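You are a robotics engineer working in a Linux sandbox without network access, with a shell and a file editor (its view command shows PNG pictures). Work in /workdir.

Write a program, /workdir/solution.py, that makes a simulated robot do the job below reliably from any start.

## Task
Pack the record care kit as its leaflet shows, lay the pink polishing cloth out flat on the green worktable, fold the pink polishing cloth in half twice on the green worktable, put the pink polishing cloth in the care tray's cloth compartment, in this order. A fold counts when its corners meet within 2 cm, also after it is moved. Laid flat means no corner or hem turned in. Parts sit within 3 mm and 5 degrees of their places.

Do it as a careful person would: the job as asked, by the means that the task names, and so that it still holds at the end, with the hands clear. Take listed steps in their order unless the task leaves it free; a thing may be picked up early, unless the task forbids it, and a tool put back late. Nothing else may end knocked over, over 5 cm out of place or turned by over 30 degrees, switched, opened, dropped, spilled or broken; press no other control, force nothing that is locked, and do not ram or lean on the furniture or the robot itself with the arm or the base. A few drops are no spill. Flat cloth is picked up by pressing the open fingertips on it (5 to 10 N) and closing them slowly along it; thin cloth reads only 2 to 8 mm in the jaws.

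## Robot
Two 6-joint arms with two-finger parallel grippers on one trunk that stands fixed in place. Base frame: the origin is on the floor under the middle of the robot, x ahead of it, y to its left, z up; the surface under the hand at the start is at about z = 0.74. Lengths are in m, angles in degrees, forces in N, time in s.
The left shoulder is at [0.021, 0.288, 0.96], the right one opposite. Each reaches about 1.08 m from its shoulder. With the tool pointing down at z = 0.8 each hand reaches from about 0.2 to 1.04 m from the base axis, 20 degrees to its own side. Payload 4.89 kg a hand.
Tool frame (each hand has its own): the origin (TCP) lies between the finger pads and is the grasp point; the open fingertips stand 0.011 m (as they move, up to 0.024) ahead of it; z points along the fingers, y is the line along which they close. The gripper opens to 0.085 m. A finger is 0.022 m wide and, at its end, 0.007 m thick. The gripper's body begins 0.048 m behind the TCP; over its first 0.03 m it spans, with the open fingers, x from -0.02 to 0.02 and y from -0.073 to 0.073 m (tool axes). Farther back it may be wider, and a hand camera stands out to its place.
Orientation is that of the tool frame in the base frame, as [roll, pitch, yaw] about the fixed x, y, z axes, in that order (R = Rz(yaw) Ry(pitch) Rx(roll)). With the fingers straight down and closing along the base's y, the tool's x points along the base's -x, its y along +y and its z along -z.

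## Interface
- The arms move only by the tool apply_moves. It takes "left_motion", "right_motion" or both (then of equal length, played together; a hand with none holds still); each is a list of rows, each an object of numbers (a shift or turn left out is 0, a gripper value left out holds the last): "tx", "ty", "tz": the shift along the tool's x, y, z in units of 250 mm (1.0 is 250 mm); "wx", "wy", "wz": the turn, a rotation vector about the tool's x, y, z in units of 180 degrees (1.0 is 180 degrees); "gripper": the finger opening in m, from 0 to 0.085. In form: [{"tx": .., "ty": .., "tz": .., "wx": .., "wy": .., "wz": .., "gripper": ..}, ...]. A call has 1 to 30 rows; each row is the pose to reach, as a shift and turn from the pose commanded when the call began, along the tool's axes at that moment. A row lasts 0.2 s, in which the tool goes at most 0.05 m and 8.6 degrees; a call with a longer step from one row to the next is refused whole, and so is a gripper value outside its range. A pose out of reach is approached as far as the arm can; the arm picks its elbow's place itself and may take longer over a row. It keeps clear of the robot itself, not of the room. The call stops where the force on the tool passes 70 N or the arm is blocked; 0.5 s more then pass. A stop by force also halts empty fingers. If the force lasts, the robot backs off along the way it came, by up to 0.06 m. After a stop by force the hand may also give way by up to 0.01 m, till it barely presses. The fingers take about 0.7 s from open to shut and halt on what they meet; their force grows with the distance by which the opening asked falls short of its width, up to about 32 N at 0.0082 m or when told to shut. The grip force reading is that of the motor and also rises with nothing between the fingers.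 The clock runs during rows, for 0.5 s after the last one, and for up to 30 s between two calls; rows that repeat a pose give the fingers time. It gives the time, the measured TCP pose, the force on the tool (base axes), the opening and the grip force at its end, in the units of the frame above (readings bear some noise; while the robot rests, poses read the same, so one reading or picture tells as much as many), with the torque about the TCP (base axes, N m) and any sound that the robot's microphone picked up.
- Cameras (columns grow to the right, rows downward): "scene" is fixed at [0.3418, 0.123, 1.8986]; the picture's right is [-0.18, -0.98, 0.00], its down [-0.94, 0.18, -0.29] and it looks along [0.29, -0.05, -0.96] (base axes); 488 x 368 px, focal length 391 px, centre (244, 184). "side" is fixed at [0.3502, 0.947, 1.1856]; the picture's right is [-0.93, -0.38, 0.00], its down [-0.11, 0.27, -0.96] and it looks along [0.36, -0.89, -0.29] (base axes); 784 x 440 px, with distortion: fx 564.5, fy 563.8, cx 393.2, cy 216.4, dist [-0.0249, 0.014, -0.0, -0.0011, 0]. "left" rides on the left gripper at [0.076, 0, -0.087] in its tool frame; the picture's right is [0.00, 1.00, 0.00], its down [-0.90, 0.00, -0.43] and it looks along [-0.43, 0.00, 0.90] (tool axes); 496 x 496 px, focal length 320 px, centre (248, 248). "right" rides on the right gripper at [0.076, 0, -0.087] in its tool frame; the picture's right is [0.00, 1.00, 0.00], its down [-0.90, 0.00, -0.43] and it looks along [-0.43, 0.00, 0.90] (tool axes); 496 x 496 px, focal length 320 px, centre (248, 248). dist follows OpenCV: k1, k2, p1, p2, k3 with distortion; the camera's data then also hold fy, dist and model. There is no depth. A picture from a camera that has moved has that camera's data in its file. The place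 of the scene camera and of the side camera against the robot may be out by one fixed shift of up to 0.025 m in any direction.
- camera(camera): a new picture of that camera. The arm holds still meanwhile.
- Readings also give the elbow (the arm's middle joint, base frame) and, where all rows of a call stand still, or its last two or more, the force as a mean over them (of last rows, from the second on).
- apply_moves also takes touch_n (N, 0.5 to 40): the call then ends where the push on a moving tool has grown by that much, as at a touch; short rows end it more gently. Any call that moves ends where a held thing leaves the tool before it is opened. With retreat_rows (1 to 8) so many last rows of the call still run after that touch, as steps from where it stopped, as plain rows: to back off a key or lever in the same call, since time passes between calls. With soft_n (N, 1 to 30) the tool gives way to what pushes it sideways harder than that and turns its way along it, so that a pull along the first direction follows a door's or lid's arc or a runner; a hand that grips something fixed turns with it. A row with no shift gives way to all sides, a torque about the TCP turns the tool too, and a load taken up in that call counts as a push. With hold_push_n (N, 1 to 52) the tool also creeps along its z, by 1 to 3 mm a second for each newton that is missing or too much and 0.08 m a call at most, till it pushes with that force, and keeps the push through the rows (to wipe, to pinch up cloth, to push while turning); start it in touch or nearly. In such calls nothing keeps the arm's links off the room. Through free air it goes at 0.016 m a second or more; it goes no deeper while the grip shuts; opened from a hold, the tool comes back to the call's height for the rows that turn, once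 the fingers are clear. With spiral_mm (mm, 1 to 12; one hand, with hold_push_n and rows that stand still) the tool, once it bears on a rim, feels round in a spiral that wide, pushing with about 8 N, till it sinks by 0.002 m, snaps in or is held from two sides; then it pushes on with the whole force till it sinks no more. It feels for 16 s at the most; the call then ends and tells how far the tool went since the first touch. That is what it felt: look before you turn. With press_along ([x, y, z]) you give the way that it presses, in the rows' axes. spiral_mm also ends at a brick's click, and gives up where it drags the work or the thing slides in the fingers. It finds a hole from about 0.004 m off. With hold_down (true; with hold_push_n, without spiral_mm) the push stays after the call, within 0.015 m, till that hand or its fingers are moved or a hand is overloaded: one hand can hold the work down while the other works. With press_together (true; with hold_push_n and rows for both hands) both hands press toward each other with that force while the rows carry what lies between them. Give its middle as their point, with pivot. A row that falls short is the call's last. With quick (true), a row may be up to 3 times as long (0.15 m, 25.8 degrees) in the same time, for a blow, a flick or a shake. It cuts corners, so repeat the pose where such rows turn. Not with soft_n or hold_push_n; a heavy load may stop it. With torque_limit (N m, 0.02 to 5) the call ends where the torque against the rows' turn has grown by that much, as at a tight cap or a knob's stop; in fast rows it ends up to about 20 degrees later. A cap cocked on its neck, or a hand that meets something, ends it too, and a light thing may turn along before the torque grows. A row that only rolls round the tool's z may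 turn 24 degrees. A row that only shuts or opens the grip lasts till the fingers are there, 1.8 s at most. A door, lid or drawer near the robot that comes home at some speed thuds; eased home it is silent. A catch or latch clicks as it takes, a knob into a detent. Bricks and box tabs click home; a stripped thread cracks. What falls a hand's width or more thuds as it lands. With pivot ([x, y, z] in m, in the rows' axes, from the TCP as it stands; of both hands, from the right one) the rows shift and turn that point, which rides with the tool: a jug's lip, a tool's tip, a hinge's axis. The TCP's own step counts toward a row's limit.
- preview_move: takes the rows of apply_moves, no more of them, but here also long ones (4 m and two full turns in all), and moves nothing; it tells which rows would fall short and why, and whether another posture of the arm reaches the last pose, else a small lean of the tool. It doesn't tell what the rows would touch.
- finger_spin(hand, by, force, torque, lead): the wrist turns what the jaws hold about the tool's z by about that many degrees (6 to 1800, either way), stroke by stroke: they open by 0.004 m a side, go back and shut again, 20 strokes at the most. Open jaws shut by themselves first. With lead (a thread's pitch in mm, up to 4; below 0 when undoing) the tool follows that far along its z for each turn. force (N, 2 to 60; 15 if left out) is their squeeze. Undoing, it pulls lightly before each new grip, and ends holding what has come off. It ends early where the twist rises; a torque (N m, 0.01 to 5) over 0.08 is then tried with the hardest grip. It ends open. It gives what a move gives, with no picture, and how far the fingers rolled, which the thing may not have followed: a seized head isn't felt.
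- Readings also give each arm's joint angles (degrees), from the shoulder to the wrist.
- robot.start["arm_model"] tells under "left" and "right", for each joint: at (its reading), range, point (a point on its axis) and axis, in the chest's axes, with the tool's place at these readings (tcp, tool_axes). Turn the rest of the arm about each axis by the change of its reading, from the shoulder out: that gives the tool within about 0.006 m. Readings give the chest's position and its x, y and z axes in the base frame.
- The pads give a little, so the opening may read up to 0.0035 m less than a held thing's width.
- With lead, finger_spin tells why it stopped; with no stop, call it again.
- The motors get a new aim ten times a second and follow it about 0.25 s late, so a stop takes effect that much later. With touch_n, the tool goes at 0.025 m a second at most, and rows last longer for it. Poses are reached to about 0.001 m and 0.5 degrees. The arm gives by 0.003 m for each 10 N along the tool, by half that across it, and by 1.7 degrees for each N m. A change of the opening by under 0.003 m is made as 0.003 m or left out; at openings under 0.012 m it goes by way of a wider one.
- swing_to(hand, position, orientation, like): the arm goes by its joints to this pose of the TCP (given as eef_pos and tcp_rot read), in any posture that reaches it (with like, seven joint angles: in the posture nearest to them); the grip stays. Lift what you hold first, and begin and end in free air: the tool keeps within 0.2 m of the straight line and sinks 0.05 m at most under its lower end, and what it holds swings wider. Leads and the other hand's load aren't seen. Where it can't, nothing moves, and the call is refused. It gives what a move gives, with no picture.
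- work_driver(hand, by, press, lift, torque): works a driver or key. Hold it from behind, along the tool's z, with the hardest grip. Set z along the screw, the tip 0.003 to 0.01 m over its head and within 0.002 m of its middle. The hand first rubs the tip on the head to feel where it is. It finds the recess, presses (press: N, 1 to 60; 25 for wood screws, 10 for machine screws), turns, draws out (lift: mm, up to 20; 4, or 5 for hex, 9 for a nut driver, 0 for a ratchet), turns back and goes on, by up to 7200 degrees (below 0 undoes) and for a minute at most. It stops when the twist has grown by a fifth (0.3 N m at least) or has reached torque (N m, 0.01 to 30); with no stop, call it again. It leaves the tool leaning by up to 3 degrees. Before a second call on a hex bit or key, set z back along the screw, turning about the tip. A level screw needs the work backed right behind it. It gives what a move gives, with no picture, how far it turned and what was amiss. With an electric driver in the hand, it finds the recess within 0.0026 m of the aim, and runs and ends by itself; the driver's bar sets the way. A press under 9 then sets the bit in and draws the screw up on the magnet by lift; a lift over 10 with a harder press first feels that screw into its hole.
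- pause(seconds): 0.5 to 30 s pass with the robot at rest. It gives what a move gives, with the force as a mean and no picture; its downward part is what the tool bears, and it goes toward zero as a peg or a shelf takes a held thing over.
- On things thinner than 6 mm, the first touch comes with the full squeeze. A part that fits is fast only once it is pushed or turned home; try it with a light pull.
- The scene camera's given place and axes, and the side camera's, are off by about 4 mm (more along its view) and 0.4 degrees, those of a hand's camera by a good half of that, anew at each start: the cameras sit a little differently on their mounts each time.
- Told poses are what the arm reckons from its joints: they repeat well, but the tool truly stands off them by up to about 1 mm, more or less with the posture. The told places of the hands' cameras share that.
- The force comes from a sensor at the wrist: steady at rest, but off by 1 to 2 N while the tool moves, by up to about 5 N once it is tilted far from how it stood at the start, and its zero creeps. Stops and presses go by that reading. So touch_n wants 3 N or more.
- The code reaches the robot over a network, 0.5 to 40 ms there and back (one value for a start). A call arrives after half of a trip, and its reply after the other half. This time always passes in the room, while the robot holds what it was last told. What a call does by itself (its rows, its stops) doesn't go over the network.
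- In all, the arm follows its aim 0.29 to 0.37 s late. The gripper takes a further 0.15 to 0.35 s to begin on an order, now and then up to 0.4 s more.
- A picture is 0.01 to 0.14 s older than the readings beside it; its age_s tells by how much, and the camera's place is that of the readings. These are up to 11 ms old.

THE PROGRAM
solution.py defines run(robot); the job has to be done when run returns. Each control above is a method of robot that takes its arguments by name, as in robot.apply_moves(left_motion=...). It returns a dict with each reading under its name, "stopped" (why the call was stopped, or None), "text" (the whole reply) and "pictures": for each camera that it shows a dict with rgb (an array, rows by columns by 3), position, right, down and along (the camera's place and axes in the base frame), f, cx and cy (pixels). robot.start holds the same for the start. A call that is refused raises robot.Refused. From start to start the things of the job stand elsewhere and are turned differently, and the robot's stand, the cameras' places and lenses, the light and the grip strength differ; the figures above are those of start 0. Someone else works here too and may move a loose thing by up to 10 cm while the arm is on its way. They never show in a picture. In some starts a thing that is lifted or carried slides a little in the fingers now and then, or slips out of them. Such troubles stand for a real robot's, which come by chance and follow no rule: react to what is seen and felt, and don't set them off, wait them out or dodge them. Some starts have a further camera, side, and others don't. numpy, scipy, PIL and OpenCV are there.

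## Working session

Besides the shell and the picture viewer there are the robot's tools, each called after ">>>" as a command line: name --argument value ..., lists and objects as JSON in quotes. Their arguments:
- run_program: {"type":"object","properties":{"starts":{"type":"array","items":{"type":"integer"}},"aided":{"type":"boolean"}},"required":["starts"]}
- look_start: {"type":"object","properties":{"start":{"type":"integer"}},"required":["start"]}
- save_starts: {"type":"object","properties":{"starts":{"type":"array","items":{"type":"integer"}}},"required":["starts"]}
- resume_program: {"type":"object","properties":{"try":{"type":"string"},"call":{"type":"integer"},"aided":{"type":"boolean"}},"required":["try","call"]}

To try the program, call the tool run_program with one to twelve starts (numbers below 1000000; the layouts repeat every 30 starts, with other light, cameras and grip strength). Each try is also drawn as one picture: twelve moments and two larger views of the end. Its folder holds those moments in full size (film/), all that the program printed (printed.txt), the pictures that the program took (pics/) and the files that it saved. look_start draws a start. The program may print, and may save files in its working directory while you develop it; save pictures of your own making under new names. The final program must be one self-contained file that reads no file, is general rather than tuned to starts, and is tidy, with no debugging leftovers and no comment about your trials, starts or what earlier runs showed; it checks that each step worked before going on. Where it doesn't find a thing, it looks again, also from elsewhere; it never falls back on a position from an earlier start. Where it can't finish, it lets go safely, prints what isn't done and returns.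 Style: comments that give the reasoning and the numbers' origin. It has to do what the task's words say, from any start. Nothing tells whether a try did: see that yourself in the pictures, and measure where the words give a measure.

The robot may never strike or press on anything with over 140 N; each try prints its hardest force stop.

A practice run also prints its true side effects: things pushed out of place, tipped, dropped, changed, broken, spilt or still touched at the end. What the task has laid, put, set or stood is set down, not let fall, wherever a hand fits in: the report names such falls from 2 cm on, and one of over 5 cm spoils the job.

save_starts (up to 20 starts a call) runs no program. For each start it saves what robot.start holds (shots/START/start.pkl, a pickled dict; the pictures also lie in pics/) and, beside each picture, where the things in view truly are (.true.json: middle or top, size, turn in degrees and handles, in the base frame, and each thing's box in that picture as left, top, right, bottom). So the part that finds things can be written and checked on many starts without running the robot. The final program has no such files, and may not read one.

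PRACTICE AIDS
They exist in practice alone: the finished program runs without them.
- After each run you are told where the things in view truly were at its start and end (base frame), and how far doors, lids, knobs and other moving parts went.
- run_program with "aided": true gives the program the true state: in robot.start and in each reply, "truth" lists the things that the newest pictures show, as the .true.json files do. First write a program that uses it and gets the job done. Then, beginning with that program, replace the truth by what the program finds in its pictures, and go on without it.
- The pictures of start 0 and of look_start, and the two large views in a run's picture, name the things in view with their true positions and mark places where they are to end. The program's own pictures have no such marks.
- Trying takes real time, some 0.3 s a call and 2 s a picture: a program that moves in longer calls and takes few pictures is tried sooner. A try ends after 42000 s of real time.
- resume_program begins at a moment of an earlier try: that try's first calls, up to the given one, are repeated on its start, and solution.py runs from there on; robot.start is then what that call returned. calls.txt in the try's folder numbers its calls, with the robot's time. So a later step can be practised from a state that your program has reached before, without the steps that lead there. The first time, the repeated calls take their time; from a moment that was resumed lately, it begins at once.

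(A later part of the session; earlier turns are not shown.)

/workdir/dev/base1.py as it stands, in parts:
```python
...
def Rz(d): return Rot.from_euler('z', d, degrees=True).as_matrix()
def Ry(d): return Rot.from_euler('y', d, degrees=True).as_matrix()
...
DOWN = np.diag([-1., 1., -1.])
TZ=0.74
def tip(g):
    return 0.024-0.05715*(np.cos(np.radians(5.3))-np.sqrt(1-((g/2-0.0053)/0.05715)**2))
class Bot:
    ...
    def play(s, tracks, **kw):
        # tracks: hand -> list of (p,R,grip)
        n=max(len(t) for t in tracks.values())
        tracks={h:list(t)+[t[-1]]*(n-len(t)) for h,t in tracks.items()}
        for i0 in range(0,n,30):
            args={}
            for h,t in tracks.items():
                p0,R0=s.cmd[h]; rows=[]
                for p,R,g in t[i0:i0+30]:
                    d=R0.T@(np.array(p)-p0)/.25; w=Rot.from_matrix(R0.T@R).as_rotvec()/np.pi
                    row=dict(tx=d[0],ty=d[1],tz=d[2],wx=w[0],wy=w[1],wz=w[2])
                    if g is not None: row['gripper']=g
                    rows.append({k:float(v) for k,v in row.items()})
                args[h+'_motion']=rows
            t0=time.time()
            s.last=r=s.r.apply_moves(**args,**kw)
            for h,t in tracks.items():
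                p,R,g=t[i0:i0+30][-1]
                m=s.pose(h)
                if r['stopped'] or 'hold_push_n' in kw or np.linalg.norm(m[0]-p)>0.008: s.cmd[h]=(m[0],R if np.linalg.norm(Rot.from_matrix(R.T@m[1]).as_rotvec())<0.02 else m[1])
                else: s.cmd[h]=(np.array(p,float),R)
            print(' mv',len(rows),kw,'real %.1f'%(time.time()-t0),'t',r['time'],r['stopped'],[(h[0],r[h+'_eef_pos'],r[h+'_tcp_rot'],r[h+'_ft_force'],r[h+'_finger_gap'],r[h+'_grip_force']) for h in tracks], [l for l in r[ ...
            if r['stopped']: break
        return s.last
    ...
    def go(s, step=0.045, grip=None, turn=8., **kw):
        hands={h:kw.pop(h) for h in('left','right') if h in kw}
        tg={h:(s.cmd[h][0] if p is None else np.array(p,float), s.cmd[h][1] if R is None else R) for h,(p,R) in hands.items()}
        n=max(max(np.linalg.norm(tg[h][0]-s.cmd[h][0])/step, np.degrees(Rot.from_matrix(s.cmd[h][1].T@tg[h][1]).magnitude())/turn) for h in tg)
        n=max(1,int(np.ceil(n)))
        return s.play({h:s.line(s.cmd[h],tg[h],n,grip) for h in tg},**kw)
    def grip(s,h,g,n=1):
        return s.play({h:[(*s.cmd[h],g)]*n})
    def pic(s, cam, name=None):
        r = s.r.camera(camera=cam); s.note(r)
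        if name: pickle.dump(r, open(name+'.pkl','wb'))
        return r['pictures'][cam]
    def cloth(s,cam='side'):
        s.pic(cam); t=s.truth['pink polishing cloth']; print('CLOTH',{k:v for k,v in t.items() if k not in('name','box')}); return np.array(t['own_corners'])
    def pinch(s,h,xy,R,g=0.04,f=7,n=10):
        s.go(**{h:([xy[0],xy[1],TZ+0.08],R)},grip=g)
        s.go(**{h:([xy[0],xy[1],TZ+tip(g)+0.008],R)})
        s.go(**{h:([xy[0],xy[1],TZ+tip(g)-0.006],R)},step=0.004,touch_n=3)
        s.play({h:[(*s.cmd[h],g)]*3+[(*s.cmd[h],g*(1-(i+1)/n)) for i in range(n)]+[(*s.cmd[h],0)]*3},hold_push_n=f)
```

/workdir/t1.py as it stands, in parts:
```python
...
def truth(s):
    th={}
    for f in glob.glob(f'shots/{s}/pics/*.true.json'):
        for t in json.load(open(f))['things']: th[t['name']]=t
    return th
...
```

View /workdir/pics/a.png

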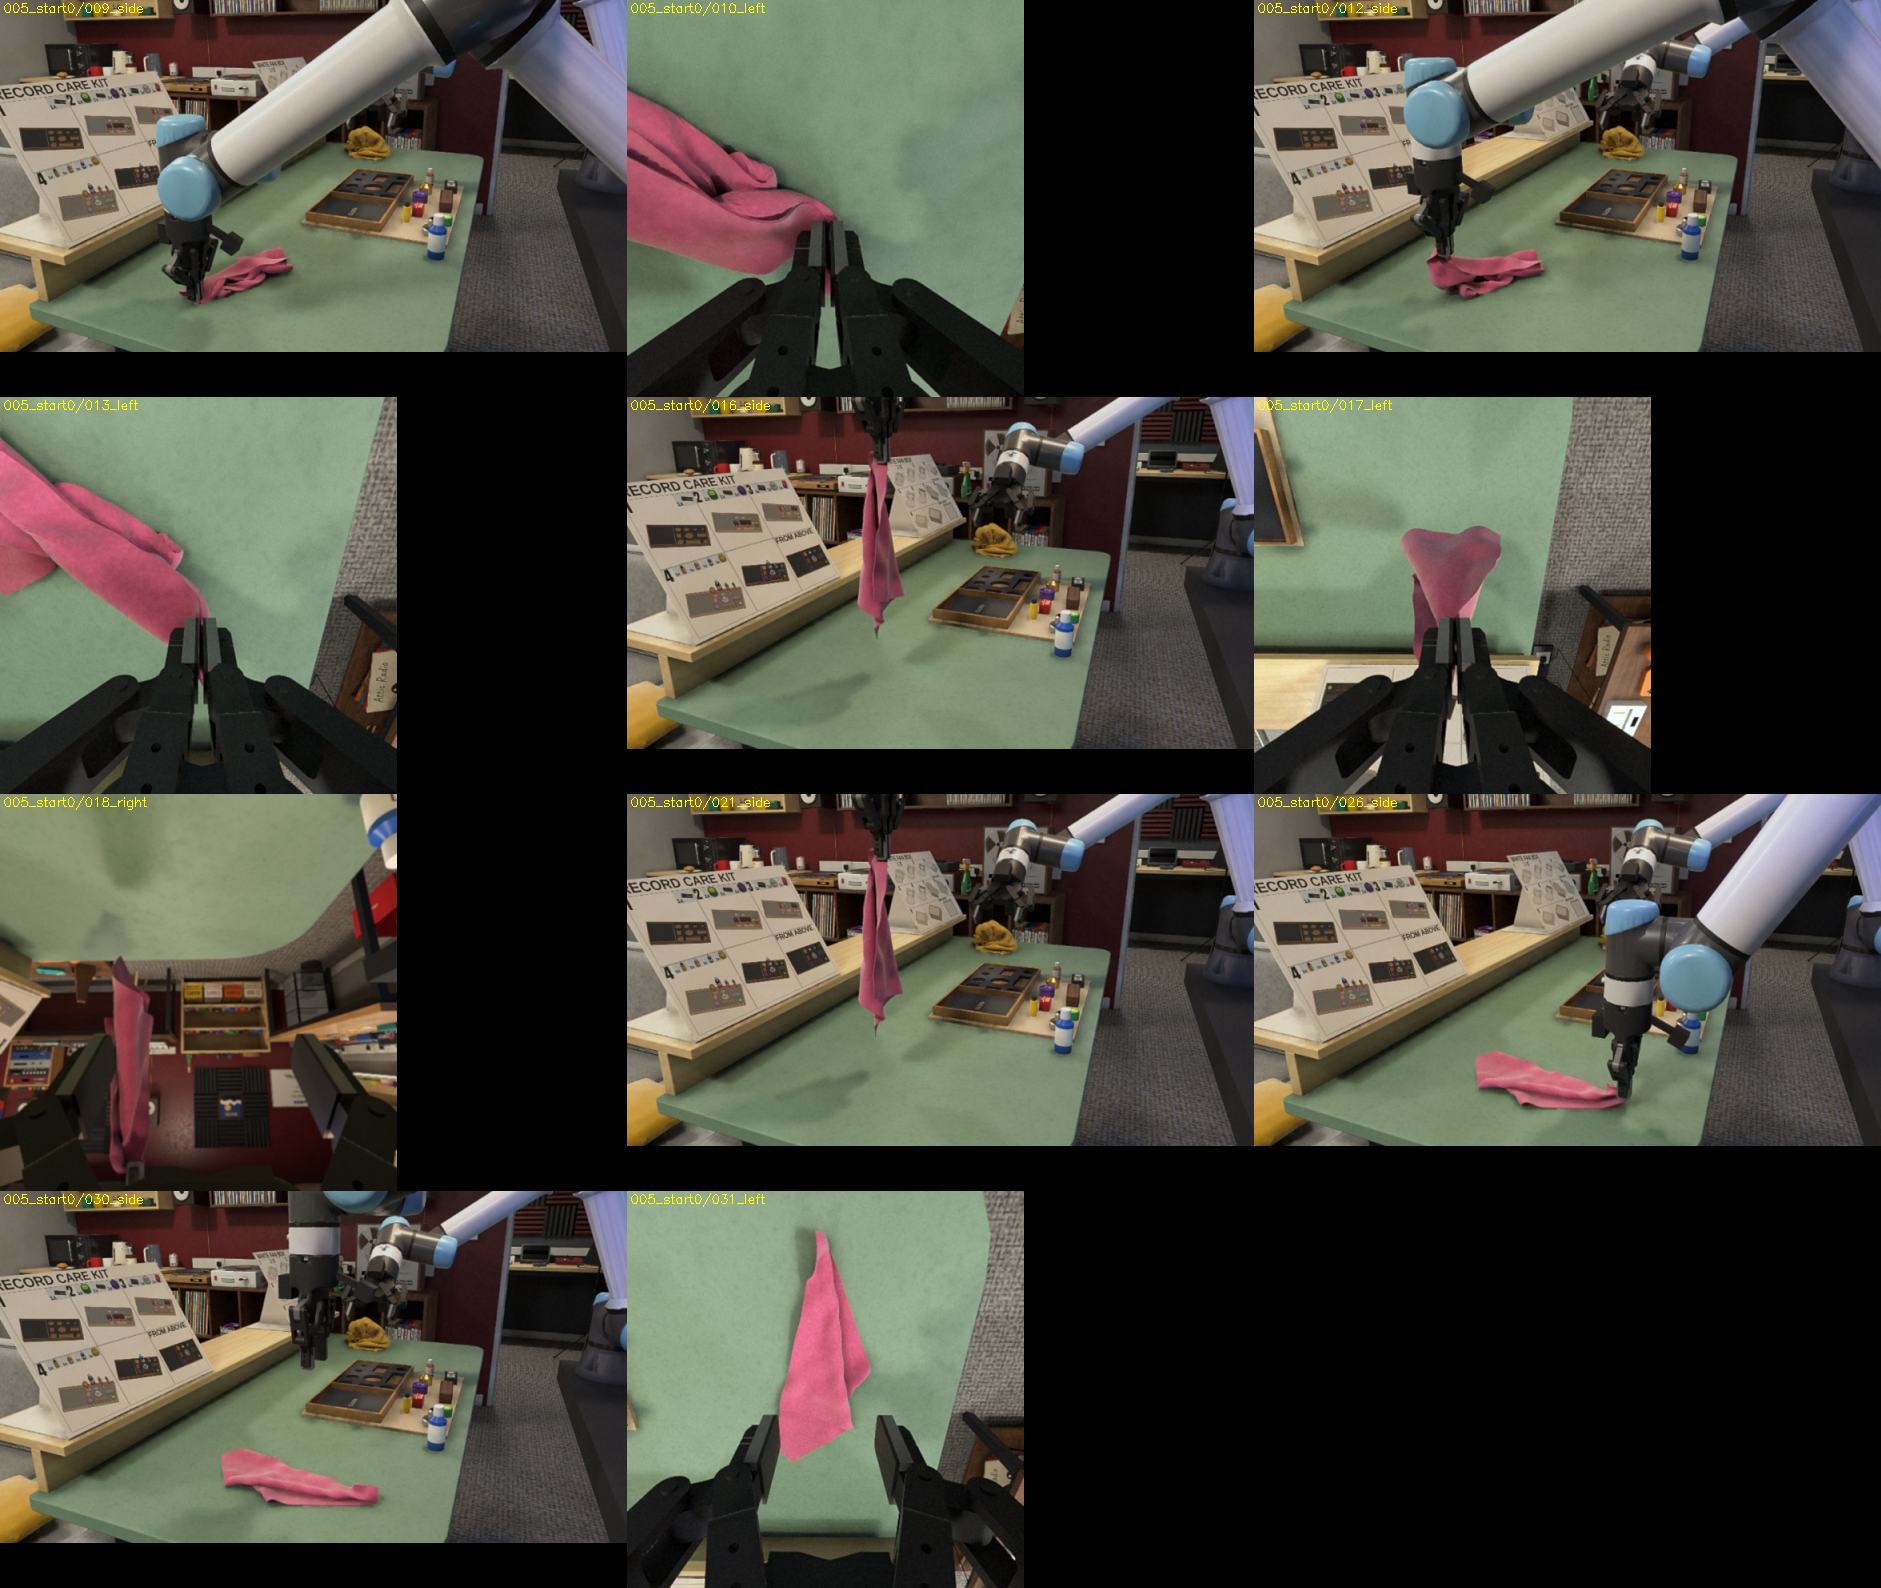

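```bash
cd /workdir; which gcc cc g++ clang tcc; python3 -c "import numba" ; pip list 2>/dev/null | head -40; python3 - <<'E'
s=open('dev/base1.py').read()
s=s[:s.index("    def pinch")]+'''    def pinch(s,hands,g=0.04,f=7,n=2):
        s.go(**{h:([xy[0],xy[1],TZ+tip(g)+0.008],R) for h,(xy,R) in hands.items()},grip=g)
        s.play({h:[(np.array([xy[0],xy[1],TZ+tip(g)+0.001]),R,g)]*2 for h,(xy,R) in hands.items()})
        s.play({h:[(*s.cmd[h],g)]*3+[(*s.cmd[h],g*(1-(i+1)/n)) for i in range(n)] for h in hands},hold_push_n=f)
'''
open('dev/base1.py','w').write(s)
E
cat > dev/e3.py <<'E'
def run(robot):
    b = Bot(robot)
    C=b.cloth(); cen=np.array(b.truth['pink polishing cloth']['centre']); tb=np.array(b.truth['green worktable']['top'])
    W=tb+[-0.03,0.46,0]
    k=int(np.argmax(np.linalg.norm(C[:,:2]-cen[:2],axis=1)-3*(C[:,2]-TZ)))
    d=(C[k]-cen)[:2]; d/=np.linalg.norm(d)
    yaw=(np.degrees(np.arctan2(d[1],d[0]))-90+90)%180-90
    print('corner',k,yaw)
    p=C[k,:2]-0.008*d
    H=np.array([W[0]-0.05,W[1],1.2])
    Rv=Rz(90)@Ry(-65)@DOWN
    b.go(right=([H[0],H[1]-0.25,1.07],Rv),left=([p[0]-0.03,p[1],0.95],DOWN))
    b.pic('left','top')
    b.go(left=([p[0],p[1],0.85],Rz(yaw)@DOWN),grip=0.04)
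    b.pinch({'left':(p,Rz(yaw)@DOWN)})
    b.cloth('left')
    b.go(left=([p[0],p[1],0.95],None))
    b.go(left=(H,Rz(-90)@DOWN),turn=8)
    b.r.pause(seconds=0.7)
    for i in range(7):
        if i: b.play({'left':[(H,Rz(-90+30*i-a)@DOWN,None) for a in (15,0)]})
        C=b.cloth('right');b.r.camera
        pickle.dump((b.last,b.r.camera(camera='right')) ,open(f'hang{i}.pkl','wb')) if False else None
        print('REL',i,((C-H)@Rz(-90+30*i)).round(3).tolist())
    yaw=90
    ks=[(k+1)%4,(k+3)%4]
    j=max(ks,key=lambda j:np.linalg.norm((C[j]-H)[:2]))
    az=np.degrees(np.arctan2(*(C[j]-H)[1::-1]))
    y2=(yaw+(-90-az)+180)%360-180
    y2=float(np.clip(y2,-160,160))
    n=int(abs(y2-yaw)/15)+1
    b.play({'left':[(H,Rz(yaw+(y2-yaw)*(i+1)/n)@DOWN,None) for i in range(n)]+[(H,Rz(y2)@DOWN,None)]*2})
    C=b.cloth('right'); print('REL',((C-H)@Rz(y2)).round(3).tolist())
    Rg=Rz(90)@Ry(-70)@DOWN; z=Rg[:,2]
    P=C[j]+[0,0,0.006]+z*(0.018-0.024)
    b.go(right=(P-z*0.05,Rg),grip=0.04)
    b.cloth('right')
    b.go(right=(P,Rg),step=0.025)
    b.grip('right',0)
    b.cloth('right'); b.pic('side')
    Rl=Rz(-90 if y2<0 else 90)@DOWN; Rr=Rz(90)@DOWN
    b.go(left=([W[0]+0.1,W[1]+0.105,1.07],Rl),right=([W[0]+0.1,W[1]-0.105,1.07],Rr))
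    b.cloth('side'); b.pic('left'); b.pic('right'); b.pic('scene')
    T=Ry(-35)
    def both(x,z,T,**kw): b.go(left=([x,W[1]+0.105,z],T@Rl),right=([x,W[1]-0.105,z],T@Rr),**kw)
    both(W[0]+0.12,0.98,np.eye(3),step=0.03)
    both(W[0]-0.13,0.775,T,step=0.03)
    b.cloth('side')
    b.play({h:[(*b.cmd[h],0.025)] for h in('left','right')})
    both(W[0]-0.17,0.83,T)
    b.go(left=([W[0],W[1],1.02],Ry(15)@DOWN),right=([W[0],W[1]-0.4,1.0],DOWN))
    b.cloth('left'); b.pic('side')
E
cat dev/base1.py dev/e3.py > solution.py
```

```text
which: no gcc in (/usr/local/sbin:/usr/local/bin:/usr/sbin:/usr/bin:/sbin:/bin)
which: no cc in (/usr/local/sbin:/usr/local/bin:/usr/sbin:/usr/bin:/sbin:/bin)
which: no g++ in (/usr/local/sbin:/usr/local/bin:/usr/sbin:/usr/bin:/sbin:/bin)
which: no clang in (/usr/local/sbin:/usr/local/bin:/usr/sbin:/usr/bin:/sbin:/bin)
which: no tcc in (/usr/local/sbin:/usr/local/bin:/usr/sbin:/usr/bin:/sbin:/bin)
Traceback (most recent call last):
  File "<string>", line 1, in <module>
    import numba
ModuleNotFoundError: No module named 'numba'
```

>>> run_program --starts '[0,11,18]' --aided true

```text
start 0: the program ran to its end; ended at 44 s after 45 calls; force stops 0; side effects: none; picture: runs/006_start0/film.png
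truly, at the start (base frame, m): record care tray middle [0.677, -0.2, 0.761], turned -90.0 degrees; blue cleaner bottle middle [0.448, 0.067, 0.788], turned -36.0 degrees; orange cleaner bottle middle [0.53, -0.385, 0.776], turned -93.0 degrees; yellow stylus brush middle [0.54, -0.08, 0.774], turned -18.0 degrees; silver record weight middle [0.465, -0.03, 0.768], turned -87.0 degrees; black stylus scale middle [0.465, -0.365, 0.76], turned -84.0 degrees; walnut record brush middle [0.462, -0.221, 0.765], turned -85.0 degrees; green bubble level middle [0.448, -0.094, 0.76], turned -167.0 degrees; brass spindle adapter middle [0.53, -0.31, 0.765], turned -88.0 degrees; red stylus box middle [0.521, -0.135, 0.762], turned 92.0 degrees; purple stylus gel pot middle [0.533, -0.232, 0.762], turned -95.0 degrees; pink polishing cloth middle [0.774, 0.306, 0.758], its own corners [[0.811, 0.411, 0.741], [0.788, 0.335, 0.741], [0.833, 0.23, 0.741], [0.701, 0.235, 0.772]], 26% lying open; green worktable top [0.72, -0.18, 0.74], turned -90.0 degrees; care tray's cloth compartment top [0.677, -0.079, 0.755], turned -90.0 degrees; beige work board middle [0.605, -0.2, 0.744], turned -90.0 degrees
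truly, at the end (base frame, m): record care tray middle [0.712, -0.175, 0.761], turned -85.0 degrees; blue cleaner bottle middle [0.448, 0.067, 0.788], turned -36.0 degrees; orange cleaner bottle middle [0.53, -0.385, 0.776], turned -93.0 degrees; yellow stylus brush middle [0.54, -0.08, 0.774], turned -18.0 degrees; silver record weight middle [0.465, -0.03, 0.768], turned -87.0 degrees; black stylus scale middle [0.465, -0.365, 0.76], turned -84.0 degrees; walnut record brush middle [0.462, -0.221, 0.765], turned -85.0 degrees; green bubble level middle [0.448, -0.094, 0.76], turned -167.0 degrees; brass spindle adapter middle [0.53, -0.31, 0.765], turned -88.0 degrees; red stylus box middle [0.521, -0.135, 0.762], turned 92.0 degrees; purple stylus gel pot middle [0.533, -0.232, 0.762], turned -95.0 degrees; pink polishing cloth middle [0.777, 0.312, 0.755], its own corners [[0.815, 0.433, 0.741], [0.788, 0.349, 0.741], [0.834, 0.229, 0.741], [0.704, 0.238, 0.77]], 26% lying open; green worktable top [0.72, -0.18, 0.74], turned -90.0 degrees; care tray's cloth compartment top [0.702, -0.055, 0.755], turned -85.0 degrees; beige work board middle [0.605, -0.2, 0.744], turned -90.0 degrees; care kit leaflet middle [1.095, 0.27, 0.975], turned -90.0 degrees
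mv 9 {} real 6.7 t 33.7 None [('l', [0.7391, 0.3504, 1.111], [179.9, 0.2, 112.0], [-0.4, -0.1, 0.1], 0.0, 25.4), ('r', [0.7835, 0.2115, 0.983], [-179.6, 25.6, -89.3], [-0.4, 1.9, 1.2], 0.0, 23.7)] ['hardest press of base, trunk or arm so far: 69 N', 'stops so far: 2']
CLOTH {'centre': [0.777, 0.312, 0.755], 'corners': [[0.695, 0.247, 0.753], [0.761, 0.196, 0.747], [0.847, 0.399, 0.757], [0.815, 0.433, 0.741]], 'top_z': 0.781, 'own_corners': [[0.815, 0.433, 0.741], [0.788, 0.349, 0.741], [0.834, 0.229, 0.741], [0.704, 0.238, 0.77]], 'lies_open': 0.26}
 mv 6 {} real 4.5 t 34.9 None [('l', [0.7515, 0.356, 1.0885], [179.9, 0.2, 108.1], [0.2, -0.1, 0.0], 0.0, 25.9), ('r', [0.7835, 0.2098, 0.9825], [-179.3, 25.0, -89.2], [0.2, 0.9, 0.5], 0.0, 23.8)] ['hardest press of base, trunk or arm so far: 69 N', 'stops so far: 2']
 mv 13 {} real 11.8 t 38.2 None [('l', [0.5594, 0.3862, 0.7754], [144.8, 0.1, 90.0], [1.3, 1.1, 0.6], 0.0, 26.5), ('r', [0.5593, 0.1754, 0.7762], [-145.1, -0.1, -90.2], [1.0, 0.6, 0.1], 0.0, 23.7)] ['hardest press of base, trunk or arm so far: 69 N', 'stops so far: 2']
CLOTH {'centre': [0.777, 0.312, 0.755], 'corners': [[0.695, 0.247, 0.753], [0.761, 0.196, 0.747], [0.847, 0.399, 0.757], [0.815, 0.433, 0.741]], 'top_z': 0.781, 'own_corners': [[0.815, 0.433, 0.741], [0.788, 0.349, 0.741], [0.834, 0.229, 0.741], [0.704, 0.238, 0.77]], 'lies_open': 0.26}
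 mv 1 {} real 5.2 t 39.6 None [('l', [0.5596, 0.3862, 0.7753], [144.8, 0.1, 90.0], [1.1, 0.7, 0.7], 0.0248, 0.1), ('r', [0.5592, 0.1755, 0.7749], [-145.1, -0.1, -90.2], [1.7, 0.4, 0.0], 0.0248, 0.1)] ['hardest press of base, trunk or arm so far: 69 N', 'stops so far: 2']
 mv 2 {} real 4.8 t 40.7 None [('l', [0.5197, 0.3857, 0.8295], [144.9, -0.1, 89.9], [1.1, 0.4, -0.6], 0.0248, 0.0), ('r', [0.5192, 0.1756, 0.8303], [-145.1, -0.1, -90.2], [1.1, -0.7, -0.1], 0.0248, 0.0)] ['hardest press of base, trunk or arm so far: 69 N', 'stops so far: 2']
 mv 13 {} real 8.7 t 44.0 None [('l', [0.6886, 0.2797, 1.0195], [179.9, -15.0, -179.9], [0.0, 0.5, -0.2], 0.0248, 0.1), ('r', [0.6881, -0.1188, 1.0018], [-179.8, 0.1, 179.7], [-0.4, -0.4, 1.2], 0.0248, 0.1)] ['hardest press of base, trunk or arm so far: 69 N', 'stops so far: 2']
CLOTH {'centre': [0.777, 0.312, 0.755], 'corners': [[0.695, 0.247, 0.753], [0.761, 0.196, 0.747], [0.847, 0.399, 0.757], [0.815, 0.433, 0.741]], 'top_z': 0.781, 'own_corners': [[0.815, 0.433, 0.741], [0.788, 0.349, 0.741], [0.834, 0.229, 0.741], [0.704, 0.238, 0.77]], 'lies_open': 0.26}

start 11: the program ran to its end; ended at 41 s after 45 calls; force stops 0; side effects: none; picture: runs/006_start11/film.png
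truly, at the start (base frame, m): record care tray middle [0.577, -0.25, 0.761], turned -90.0 degrees; blue cleaner bottle middle [0.436, -0.035, 0.796], turned -85.0 degrees; orange cleaner bottle middle [0.43, -0.435, 0.776], turned -93.0 degrees; yellow stylus brush middle [0.423, -0.119, 0.774], turned -46.0 degrees; silver record weight middle [0.347, -0.067, 0.768], turned -121.0 degrees; black stylus scale middle [0.378, -0.516, 0.751], turned -52.0 degrees; walnut record brush middle [0.365, -0.29, 0.765], turned -94.0 degrees; green bubble level middle [0.375, -0.145, 0.76], turned 12.0 degrees; brass spindle adapter middle [0.446, -0.362, 0.765], turned -82.0 degrees; red stylus box middle [0.43, -0.198, 0.762], turned -85.0 degrees; purple stylus gel pot middle [0.433, -0.282, 0.762], turned -95.0 degrees; pink polishing cloth middle [0.63, 0.334, 0.758], its own corners [[0.693, 0.438, 0.741], [0.646, 0.35, 0.741], [0.704, 0.257, 0.741], [0.524, 0.328, 0.741]], 35% lying open; green worktable top [0.62, -0.23, 0.74], turned -90.0 degrees; care tray's cloth compartment top [0.577, -0.129, 0.755], turned -90.0 degrees; beige work board middle [0.505, -0.25, 0.744], turned -90.0 degrees; care kit leaflet middle [0.992, 0.211, 0.975], turned -90.0 degrees
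truly, at the end (base frame, m): record care tray middle [0.577, -0.25, 0.761], turned -90.0 degrees; blue cleaner bottle middle [0.436, -0.035, 0.796], turned -85.0 degrees; orange cleaner bottle middle [0.43, -0.435, 0.776], turned -93.0 degrees; yellow stylus brush middle [0.423, -0.119, 0.774], turned -46.0 degrees; silver record weight middle [0.347, -0.067, 0.768], turned -121.0 degrees; black stylus scale middle [0.378, -0.516, 0.751], turned -52.0 degrees; walnut record brush middle [0.365, -0.29, 0.765], turned -94.0 degrees; green bubble level middle [0.375, -0.145, 0.76], turned 12.0 degrees; brass spindle adapter middle [0.446, -0.362, 0.765], turned -82.0 degrees; red stylus box middle [0.43, -0.198, 0.762], turned -85.0 degrees; purple stylus gel pot middle [0.433, -0.282, 0.762], turned -95.0 degrees; pink polishing cloth middle [0.627, 0.354, 0.753], its own corners [[0.47, 0.34, 0.758], [0.637, 0.37, 0.742], [0.594, 0.348, 0.741], [0.709, 0.301, 0.741]], 32% lying open; green worktable top [0.62, -0.23, 0.74], turned -90.0 degrees; care tray's cloth compartment top [0.577, -0.129, 0.755], turned -90.0 degrees; beige work board middle [0.505, -0.25, 0.744], turned -90.0 degrees; care kit leaflet middle [0.992, 0.211, 0.975], turned -90.0 degrees
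 mv 1 {} real 10.7 t 27.8 None [('r', [0.556, 0.1623, 0.9502], [179.8, 69.9, -90.1], [-1.0, 2.7, 1.9], 0.0, 21.4)] []
CLOTH {'centre': [0.54, 0.232, 0.992], 'corners': [[0.487, 0.228, 0.941], [0.557, 0.185, 0.918], [0.583, 0.236, 0.925], [0.524, 0.296, 0.893]], 'top_z': 1.178, 'own_corners': [[0.54, 0.23, 1.178], [0.487, 0.228, 0.941], [0.509, 0.24, 0.826], [0.555, 0.187, 0.937]], 'lies_open': 0.12}
 mv 9 {} real 34.5 t 30.5 None [('l', [0.6897, 0.3349, 1.0667], [179.9, 0.0, -89.9], [-0.2, -0.1, 0.5], 0.0017, 30.7), ('r', [0.6901, 0.1243, 1.0699], [-179.8, 0.3, -89.8], [0.4, -0.1, -0.3], 0.0, 21.2)] []
CLOTH {'centre': [0.679, 0.337, 0.864], 'corners': [[0.609, 0.346, 0.741], [0.664, 0.269, 0.813], [0.706, 0.326, 0.787], [0.671, 0.394, 0.803]], 'top_z': 1.048, 'own_corners': [[0.69, 0.334, 1.048], [0.656, 0.372, 0.81], [0.622, 0.337, 0.741], [0.664, 0.269, 0.813]], 'lies_open': 0.13}
 mv 4 {} real 12.7 t 32.1 None [('l', [0.7091, 0.3347, 0.9761], [179.9, 0.0, -89.8], [0.1, -0.7, 0.8], 0.0017, 30.7), ('r', [0.7098, 0.124, 0.98], [-179.8, 0.3, -89.9], [0.6, 0.1, 0.5], 0.0, 21.6)] []
 mv 11 {} real 28.5 t 35.0 None [('l', [0.4592, 0.335, 0.773], [-145.1, 0.0, -90.0], [0.9, -1.0, -1.1], 0.0017, 31.2), ('r', [0.4602, 0.1248, 0.7745], [-144.9, 0.1, -90.1], [1.2, -0.1, -1.1], 0.0, 21.0)] []
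CLOTH {'centre': [0.626, 0.353, 0.753], 'corners': [[0.473, 0.347, 0.754], [0.474, 0.322, 0.752], [0.708, 0.302, 0.741], [0.683, 0.423, 0.747]], 'top_z': 0.777, 'own_corners': [[0.47, 0.334, 0.758], [0.637, 0.37, 0.742], [0.594, 0.348, 0.741], [0.708, 0.302, 0.741]], 'lies_open': 0.32}
 mv 1 {} real 8.7 t 36.3 None [('l', [0.4593, 0.3349, 0.7719], [-145.1, -0.1, -90.0], [0.8, -0.5, -0.5], 0.0248, 0.1), ('r', [0.4601, 0.1247, 0.7748], [-144.9, 0.0, -90.1], [1.1, 0.3, -0.9], 0.0248, 0.2)] []
 mv 2 {} real 2.8 t 37.1 None [('l', [0.4471, 0.3344, 0.7878], [-145.1, -0.1, -90.0], [1.1, -0.6, -0.5], 0.0248, 0.0), ('r', [0.4396, 0.1238, 0.8024], [-144.9, 0.0, -90.1], [0.8, 0.3, -0.7], 0.0248, 0.1)] []
 mv 13 {} real 8.8 t 40.6 None [('l', [0.5902, 0.2308, 1.0202], [-179.8, -15.2, 179.8], [-1.2, 0.1, 0.5], 0.0248, 0.0), ('r', [0.5901, -0.1692, 1.0], [180.0, 0.0, -180.0], [0.3, 0.3, -0.4], 0.0248, 0.1)] []
CLOTH {'centre': [0.627, 0.354, 0.753], 'corners': [[0.476, 0.35, 0.748], [0.476, 0.327, 0.754], [0.709, 0.301, 0.741], [0.684, 0.423, 0.746]], 'top_z': 0.776, 'own_corners': [[0.47, 0.34, 0.758], [0.637, 0.37, 0.742], [0.594, 0.348, 0.741], [0.709, 0.301, 0.741]], 'lies_open': 0.32}

start 18: the program ran to its end; ended at 49 s after 45 calls; force stops 0; side effects: none; picture: runs/006_start18/film.png
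truly, at the start (base frame, m): record care tray middle [0.577, -0.2, 0.761], turned -90.0 degrees; blue cleaner bottle middle [0.342, -0.064, 0.796], turned 169.0 degrees; orange cleaner bottle middle [0.43, -0.385, 0.776], turned -93.0 degrees; yellow stylus brush middle [0.456, -0.088, 0.774], turned -86.0 degrees; silver record weight middle [0.357, 0.027, 0.767], turned 42.0 degrees; black stylus scale middle [0.365, -0.433, 0.758], turned -65.0 degrees; walnut record brush middle [0.365, -0.24, 0.765], turned -94.0 degrees; green bubble level middle [0.365, -0.125, 0.76], turned -91.0 degrees; brass spindle adapter middle [0.43, -0.31, 0.765], turned -88.0 degrees; red stylus box middle [0.43, -0.148, 0.762], turned -85.0 degrees; purple stylus gel pot middle [0.433, -0.232, 0.762], turned -95.0 degrees; pink polishing cloth middle [0.684, 0.341, 0.757], its own corners [[0.651, 0.445, 0.741], [0.697, 0.396, 0.748], [0.798, 0.308, 0.741], [0.592, 0.284, 0.741]], 34% lying open; green worktable top [0.62, -0.18, 0.74], turned -90.0 degrees; care tray's cloth compartment top [0.577, -0.079, 0.755], turned -90.0 degrees; beige work board middle [0.505, -0.2, 0.744], turned -90.0 degrees
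truly, at the end (base frame, m): record care tray middle [0.577, -0.2, 0.761], turned -90.0 degrees; blue cleaner bottle middle [0.342, -0.064, 0.796], turned 169.0 degrees; orange cleaner bottle middle [0.43, -0.385, 0.776], turned -93.0 degrees; yellow stylus brush middle [0.456, -0.088, 0.774], turned -86.0 degrees; silver record weight middle [0.357, 0.027, 0.767], turned 42.0 degrees; black stylus scale middle [0.365, -0.433, 0.758], turned -65.0 degrees; walnut record brush middle [0.365, -0.24, 0.765], turned -94.0 degrees; green bubble level middle [0.365, -0.125, 0.76], turned -91.0 degrees; brass spindle adapter middle [0.43, -0.31, 0.765], turned -88.0 degrees; red stylus box middle [0.43, -0.148, 0.762], turned -85.0 degrees; purple stylus gel pot middle [0.433, -0.232, 0.762], turned -95.0 degrees; pink polishing cloth middle [0.52, 0.223, 0.747], its own corners [[0.593, 0.066, 0.741], [0.451, 0.171, 0.757], [0.463, 0.387, 0.749], [0.525, 0.188, 0.742]], 47% lying open; green worktable top [0.62, -0.18, 0.74], turned -90.0 degrees; care tray's cloth compartment top [0.577, -0.079, 0.755], turned -90.0 degrees; beige work board middle [0.505, -0.2, 0.744], turned -90.0 degrees; care kit leaflet middle [1.008, 0.253, 0.975], turned -91.0 degrees
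 t 36.5 None [('r', [0.5544, 0.2187, 0.9534], [179.3, 70.1, -90.5], [0.4, -0.1, 0.5], 0.0023, 44.9)] []
CLOTH {'centre': [0.554, 0.284, 0.997], 'corners': [[0.524, 0.308, 0.916], [0.555, 0.236, 0.943], [0.606, 0.278, 0.873], [0.549, 0.356, 0.896]], 'top_z': 1.184, 'own_corners': [[0.575, 0.307, 0.83], [0.555, 0.236, 0.943], [0.541, 0.279, 1.184], [0.526, 0.306, 0.952]], 'lies_open': 0.12}
 mv 9 {} real 27.4 t 39.1 None [('l', [0.6893, 0.3846, 1.0665], [179.9, -0.1, -90.0], [-0.8, -0.2, 0.6], 0.002, 5.2), ('r', [0.6829, 0.1758, 1.0642], [180.0, 3.5, -90.0], [-0.7, 0.6, 0.3], 0.0023, 44.9)] []
CLOTH {'centre': [0.681, 0.229, 0.991], 'corners': [[0.67, 0.372, 1.023], [0.709, 0.116, 0.892], [0.709, 0.116, 0.892], [0.689, 0.387, 1.041]], 'top_z': 1.054, 'own_corners': [[0.709, 0.116, 0.892], [0.684, 0.172, 1.044], [0.689, 0.382, 1.054], [0.661, 0.19, 0.983]], 'lies_open': 0.22}
 mv 4 {} real 16.7 t 40.6 None [('l', [0.7095, 0.3844, 0.9771], [179.9, -0.1, -89.9], [0.0, -0.1, 0.4], 0.002, 4.4), ('r', [0.7111, 0.1756, 0.9799], [179.8, 0.0, -90.0], [0.2, 0.9, -0.1], 0.0023, 44.6)] []
 mv 11 {} real 33.8 t 43.7 None [('l', [0.4598, 0.3846, 0.772], [-144.9, 0.3, -89.9], [0.7, -0.6, 0.2], 0.002, 4.8), ('r', [0.4606, 0.1756, 0.7746], [-144.9, -0.2, -90.2], [1.2, -1.0, 0.5], 0.0023, 44.9)] []
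CLOTH {'centre': [0.521, 0.224, 0.749], 'corners': [[0.466, 0.382, 0.762], [0.592, 0.067, 0.741], [0.622, 0.12, 0.748], [0.49, 0.385, 0.747]], 'top_z': 0.786, 'own_corners': [[0.592, 0.067, 0.741], [0.473, 0.171, 0.758], [0.466, 0.382, 0.762], [0.525, 0.188, 0.742]], 'lies_open': 0.43}
 mv 1 {} real 13.9 t 45.0 None [('l', [0.4598, 0.3846, 0.7721], [-144.9, 0.3, -89.9], [0.7, -0.6, 0.1], 0.0248, 0.1), ('r', [0.4606, 0.1755, 0.7746], [-144.9, -0.2, -90.2], [0.6, -1.0, 0.6], 0.0252, 0.2)] []
 mv 2 {} real 8.4 t 45.9 None [('l', [0.4598, 0.3846, 0.7721], [-144.9, 0.3, -89.9], [0.6, -0.4, 0.3], 0.0248, 0.1), ('r', [0.4409, 0.1752, 0.802], [-144.9, -0.1, -90.2], [0.9, -0.6, 0.3], 0.0252, 0.1)] []
 mv 13 {} real 19.0 t 49.1 None [('l', [0.5893, 0.2795, 1.0198], [-180.0, -15.1, 179.9], [-0.6, 0.7, -0.1], 0.0248, 0.0), ('r', [0.5893, -0.1196, 1.0008], [-180.0, 0.4, 179.8], [0.6, 1.1, -0.5], 0.0252, 0.2)] []
CLOTH {'centre': [0.52, 0.223, 0.747], 'corners': [[0.463, 0.387, 0.749], [0.593, 0.066, 0.741], [0.622, 0.12, 0.747], [0.493, 0.386, 0.744]], 'top_z': 0.784, 'own_corners': [[0.593, 0.066, 0.741], [0.451, 0.171, 0.757], [0.463, 0.387, 0.749], [0.525, 0.188, 0.742]], 'lies_open': 0.47}
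```

```bash
cd /workdir; for s in 0 11 18; do grep -o "real [0-9.]*" runs/006_start$s/printed.txt | awk '{s+=$2}END{print s}'; done; head -9 runs/006_start0/printed.txt | cut -c1-300; grep -h "stopped" runs/006_start0/printed.txt | cut -c1-500; grep -h REL runs/006_start11/printed.txt runs/006_start18/printed.txt; sed -n 5,9p runs/006_start11/printed.txt | cut -c1-300;  python3 - <<'E'
import cv2,glob,numpy as np
rows=[]
for s in (11,18):
    fs=sorted(glob.glob(f'runs/006_start{s}/pics/*right.png'))[1:11]
    rows.append(np.hstack([cv2.imread(f)[::-1,::-1][20:470,150:340] for f in fs]))
cv2.imwrite('pics/a.png',np.vstack(rows))
E
```

```text
182.3
308.8
432.2
CLOTH {'centre': [0.774, 0.306, 0.758], 'corners': [[0.692, 0.246, 0.753], [0.762, 0.194, 0.747], [0.841, 0.379, 0.745], [0.811, 0.411, 0.741]], 'top_z': 0.793, 'own_corners': [[0.811, 0.411, 0.741], [0.788, 0.335, 0.741], [0.833, 0.23, 0.741], [0.701, 0.235, 0.772]], 'lies_open': 0.26}
corner 0 -19.411486858683602
 mv 14 {} real 13.2 t 3.6 None [('l', [0.7784, 0.4038, 0.9501], [-179.8, 0.0, 180.0], [0.1, 0.7, -0.1], 0.0853, 0.1), ('r', [0.6401, 0.0299, 1.0705], [-179.9, 64.8, -90.1], [-1.0, 2.3, 1.0], 0.0853, 0.1)] []
 mv 3 {} real 6.9 t 5.6 None [('l', [0.8081, 0.4034, 0.8501], [-179.8, 0.2, 160.8], [0.8, -0.3, -0.1], 0.0407, 0.0)] []
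 mv 2 {} real 7.0 t 6.7 None [('l', [0.8085, 0.4036, 0.7708], [-179.8, 0.1, 160.8], [0.6, 0.0, 0.3], 0.0407, 0.1)] []
 mv 2 {} real 10.7 t 7.8 None [('l', [0.8086, 0.4034, 0.7661], [-179.6, 0.3, 160.7], [-0.8, 0.2, 7.3], 0.0407, 0.9)] []
 mv 5 {'hold_push_n': 7} real 23.8 t 10.2 None [('l', [0.8087, 0.4033, 0.768], [179.9, 0.2, 160.6], [1.1, -1.5, 6.4], 0.0, 25.9)] []
CLOTH {'centre': [0.778, 0.314, 0.754], 'corners': [[0.699, 0.246, 0.755], [0.762, 0.197, 0.748], [0.848, 0.399, 0.741], [0.823, 0.439, 0.741]], 'top_z': 0.778, 'own_corners': [[0.823, 0.439, 0.741], [0.789, 0.349, 0.741], [0.834, 0.229, 0.741], [0.706, 0.237, 0.769]], 'lies_open': 0.26}
 mv 5 {} real 17.3 t 11.9 None [('l', [0.8075, 0.4035, 0.9472], [179.8, -0.1, 160.6], [0.5, 0.3, -0.5], 0.0, 25.8)] []
 mv 10 {} real 7.0 t 28.1 stopped in row 10 (right hand): the arm was blocked (forearm on something outside); the commanded pose is now the measured one [('r', [0.7662, 0.2539, 0.8183], [179.4, 68.6, -89.8], [-1.6, 2.3, 0.2], 0.0403, 0.1)] ['the right forearm leant on something, up to 38 N', 'stops so far: 1', 'stopped in row 10 (right hand): the arm was blocked (forearm on something outside); the commanded pose is now the measured one']
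 mv 5 {} real 9.6 t 30.1 stopped in row 4 (right hand): the arm was blocked (forearm on something outside); the commanded pose is now the measured one [('r', [0.7746, 0.2771, 0.8332], [-176.4, 69.4, -85.8], [-1.5, 2.9, 1.0], 0.0403, 0.1)] ['the right forearm leant on something, up to 69 N', 'hardest press of base, trunk or arm so far: 69 N', 'stops so far: 2', 'stopped in row 4 (right hand): the arm was blocked (forearm on something outside); the commanded pose is now the measured one']
REL 0 [[0.001, 0.0, -0.022], [0.031, 0.045, -0.259], [0.036, 0.004, -0.373], [-0.049, 0.035, -0.258]]
REL 1 [[0.001, -0.0, -0.023], [0.038, 0.037, -0.259], [0.043, -0.003, -0.373], [-0.037, 0.05, -0.258]]
REL 2 [[0.0, 0.0, -0.023], [0.046, 0.031, -0.258], [0.046, -0.014, -0.373], [-0.028, 0.054, -0.258]]
REL 3 [[0.0, 0.0, -0.023], [0.038, 0.041, -0.259], [0.047, -0.004, -0.373], [-0.037, 0.047, -0.259]]
REL 4 [[0.0, -0.0, -0.022], [0.042, 0.038, -0.259], [0.046, -0.015, -0.373], [-0.031, 0.05, -0.259]]
REL 5 [[0.0, -0.0, -0.023], [0.044, 0.034, -0.259], [0.044, -0.017, -0.373], [-0.03, 0.052, -0.259]]
REL 6 [[0.0, -0.0, -0.022], [0.043, 0.034, -0.26], [0.045, -0.014, -0.373], [-0.031, 0.051, -0.259]]
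REL [[-0.0, -0.0, -0.022], [0.044, 0.026, -0.26], [0.037, 0.012, -0.373], [-0.046, 0.045, -0.258]]
REL 0 [[-0.026, -0.025, -0.37], [-0.022, 0.043, -0.257], [0.001, -0.001, -0.016], [0.017, 0.008, -0.25]]
REL 1 [[-0.033, -0.025, -0.37], [-0.013, 0.04, -0.259], [0.0, -0.001, -0.016], [0.016, -0.001, -0.25]]
REL 2 [[-0.032, -0.027, -0.37], [-0.016, 0.039, -0.259], [-0.001, -0.002, -0.016], [0.017, -0.0, -0.25]]
REL 3 [[-0.031, -0.031, -0.37], [-0.02, 0.039, -0.259], [-0.002, -0.001, -0.016], [0.017, 0.002, -0.25]]
REL 4 [[-0.034, -0.029, -0.37], [-0.012, 0.039, -0.26], [-0.003, -0.001, -0.016], [0.017, -0.003, -0.25]]
REL 5 [[-0.031, -0.031, -0.371], [-0.016, 0.04, -0.259], [-0.003, 0.001, -0.016], [0.018, 0.003, -0.251]]
REL 6 [[-0.032, -0.03, -0.371], [-0.014, 0.041, -0.259], [-0.003, 0.001, -0.016], [0.018, 0.001, -0.251]]
REL [[-0.017, -0.023, -0.371], [-0.032, 0.047, -0.255], [-0.002, 0.002, -0.016], [0.017, 0.02, -0.251]]
 mv 2 {} real 7.8 t 6.1 None [('l', [0.6888, 0.4311, 0.7704], [179.8, -0.1, 148.9], [-1.0, -0.7, 0.7], 0.0403, 0.0)] []
 mv 2 {} real 10.9 t 7.1 None [('l', [0.6888, 0.4311, 0.7641], [179.9, -0.1, 148.9], [-0.6, -0.3, 3.5], 0.0407, 0.6)] []
 mv 5 {'hold_push_n': 7} real 28.6 t 10.0 None [('l', [0.6894, 0.4313, 0.7657], [-179.8, 0.1, 148.8], [-1.2, -1.2, 7.1], 0.0017, 30.9)] []
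CLOTH {'centre': [0.633, 0.337, 0.754], 'corners': [[0.524, 0.326, 0.741], [0.626, 0.215, 0.756], [0.705, 0.256, 0.741], [0.68, 0.437, 0.741]], 'top_z': 0.787, 'own_corners': [[0.691, 0.43, 0.746], [0.645, 0.35, 0.741], [0.705, 0.256, 0.741], [0.524, 0.326, 0.741]], 'lies_open': 0.35}
 mv 5 {} real 16.4 t 11.7 None [('l', [0.6882, 0.4308, 0.9467], [-179.8, -0.1, 148.9], [0.3, -0.2, 0.3], 0.0017, 31.5)] []
```

View /workdir/pics/a.png

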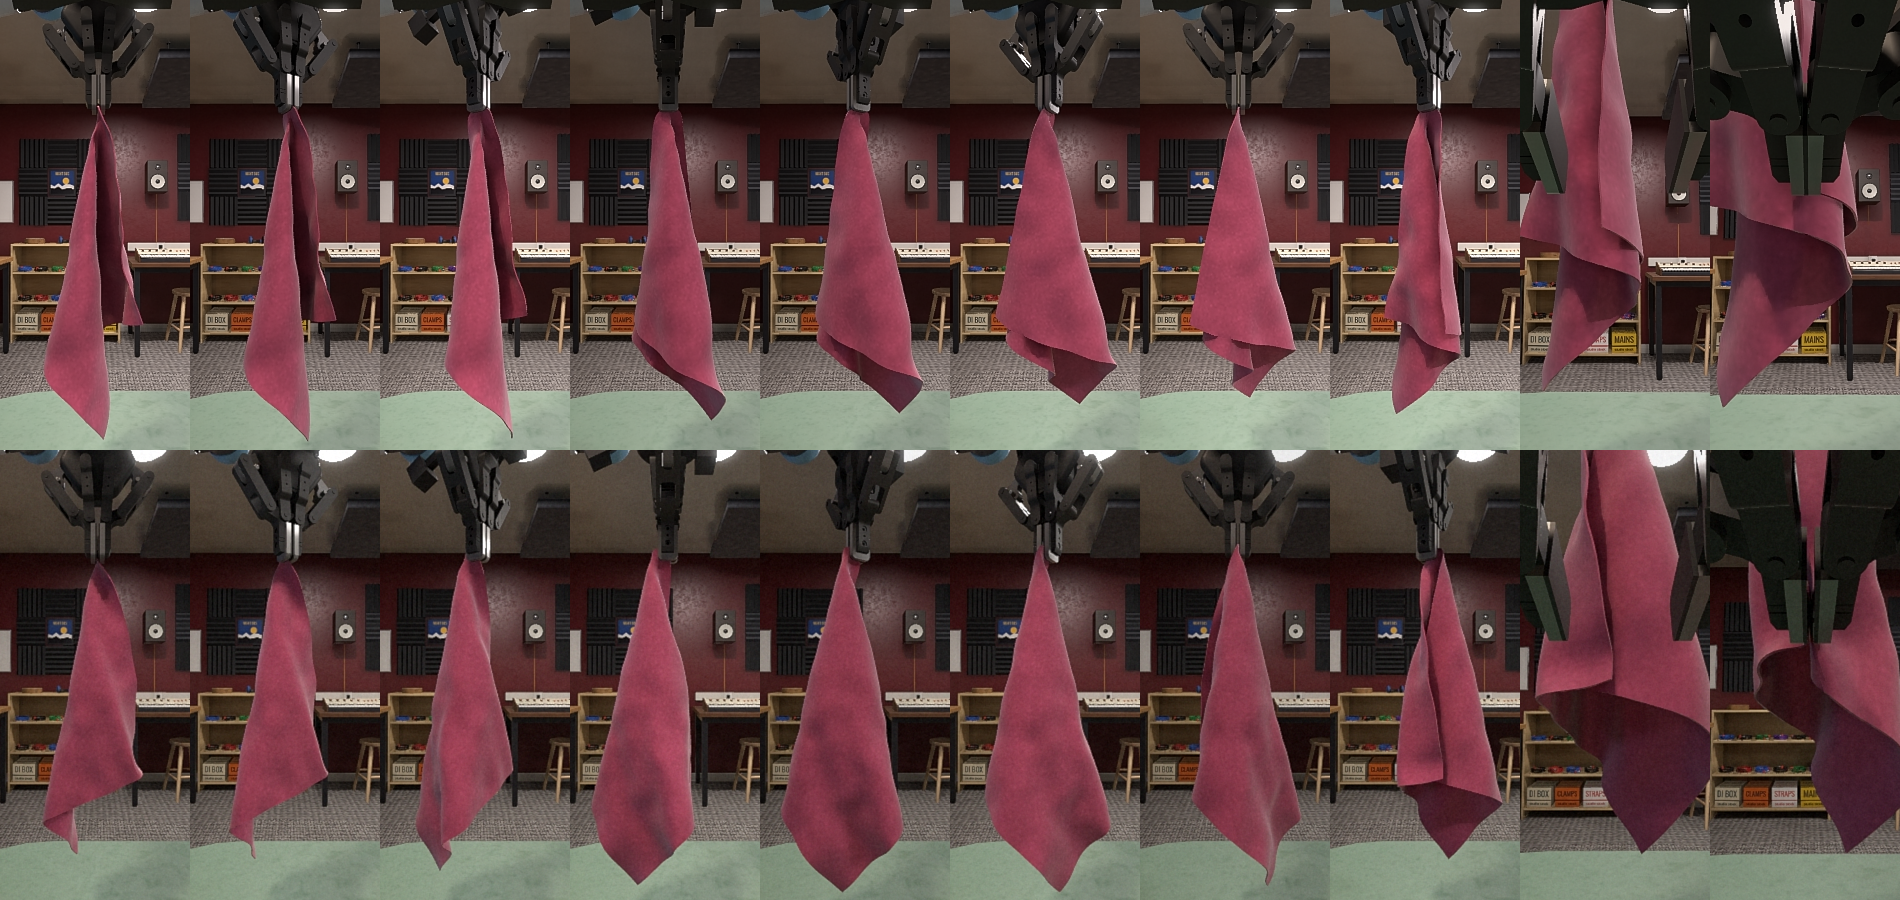

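```bash
cd /workdir; python3 - <<'E'
s=open('dev/base1.py').read()
s=s.replace("TZ=0.74\n","TZ=0.74\n_log=open('log.txt','w',buffering=1)\ndef log(*a): print(*a,file=_log)\n")
s=s.replace("print(' mv'","log(' mv'")
s=s.replace("print('CLOTH',{k:v for k,v in t.items() if k not in('name','box')})","log('CLOTH',t['own_corners'],t['lies_open'],t['top_z'],{k:v for k,v in t.items() if k not in('name','box','centre','corners','own_corners','lies_open','top_z')})")
s+='''
def yawR(d):
    # tool x along horizontal direction d
    return Rz(np.degrees(np.arctan2(-d[1],-d[0])))@DOWN
def unit(v): v=np.array(v,float); return v/np.linalg.norm(v)
def tilt(d,deg):
    # lean the hand's body toward horizontal direction d
    return Rot.from_rotvec(np.radians(deg)*np.array([-d[1],d[0],0])).as_matrix()
'''
open('dev/base1.py','w').write(s)
E
cat > dev/e4.py <<'E'
def run(robot):
    b = Bot(robot)
    C=b.cloth(); cen=np.array(b.truth['pink polishing cloth']['centre']); tb=np.array(b.truth['green worktable']['top'])
    W=tb+[-0.12,0.43,0]
    hs={}
    for h,k in(('left',0),('right',3)):
        d=unit((C[k]-cen)[:2]); p=C[k,:2]-0.02*d
        hs[h]=(p,yawR(d if d[0]<0.3 else -d))
    b.go(**{h:([p[0],p[1],0.9],R) for h,(p,R) in hs.items()},grip=0.035)
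    b.pic('left');b.pic('right')
    b.pinch(hs,g=0.035,n=3)
    b.cloth('left');b.pic('right')
    b.go(**{h:([p[0],p[1],0.9],R) for h,(p,R) in hs.items()})
    Rl,Rr=yawR([-1,1]),yawR([-1,-1])
    def both(x,z,w,T=np.eye(3),**kw): return b.go(left=([x,W[1]+w/2,z],T@Rl),right=([x,W[1]-w/2,z],T@Rr),**kw)
    both(W[0]+0.15,1.06,0.19)
    b.cloth('side')
    r=robot.preview_move(left_motion=[dict(tz=0.1)],right_motion=[dict(tx=-2.)]); log(r)
    both(W[0]+0.15,1.06,0.25,touch_n=3,step=0.005)
    b.cloth('side'); b.pic('scene')
    w=np.linalg.norm(b.cmd['left'][0]-b.cmd['right'][0])-0.008
    both(W[0]+0.2,1.0,w)
    both(W[0]-0.11,0.772,w,step=0.03)
    b.cloth('side')
    b.play({h:[(*b.cmd[h],0.035)] for h in('left','right')})
    both(W[0]-0.11,0.83,w)
    b.go(left=([W[0],W[1],1.02],Ry(15)@DOWN),right=([W[0],W[1]-0.4,1.0],DOWN))
    b.cloth('left'); b.pic('side')
E
cat dev/base1.py dev/e4.py > solution.py
```

```text
(no output)
```

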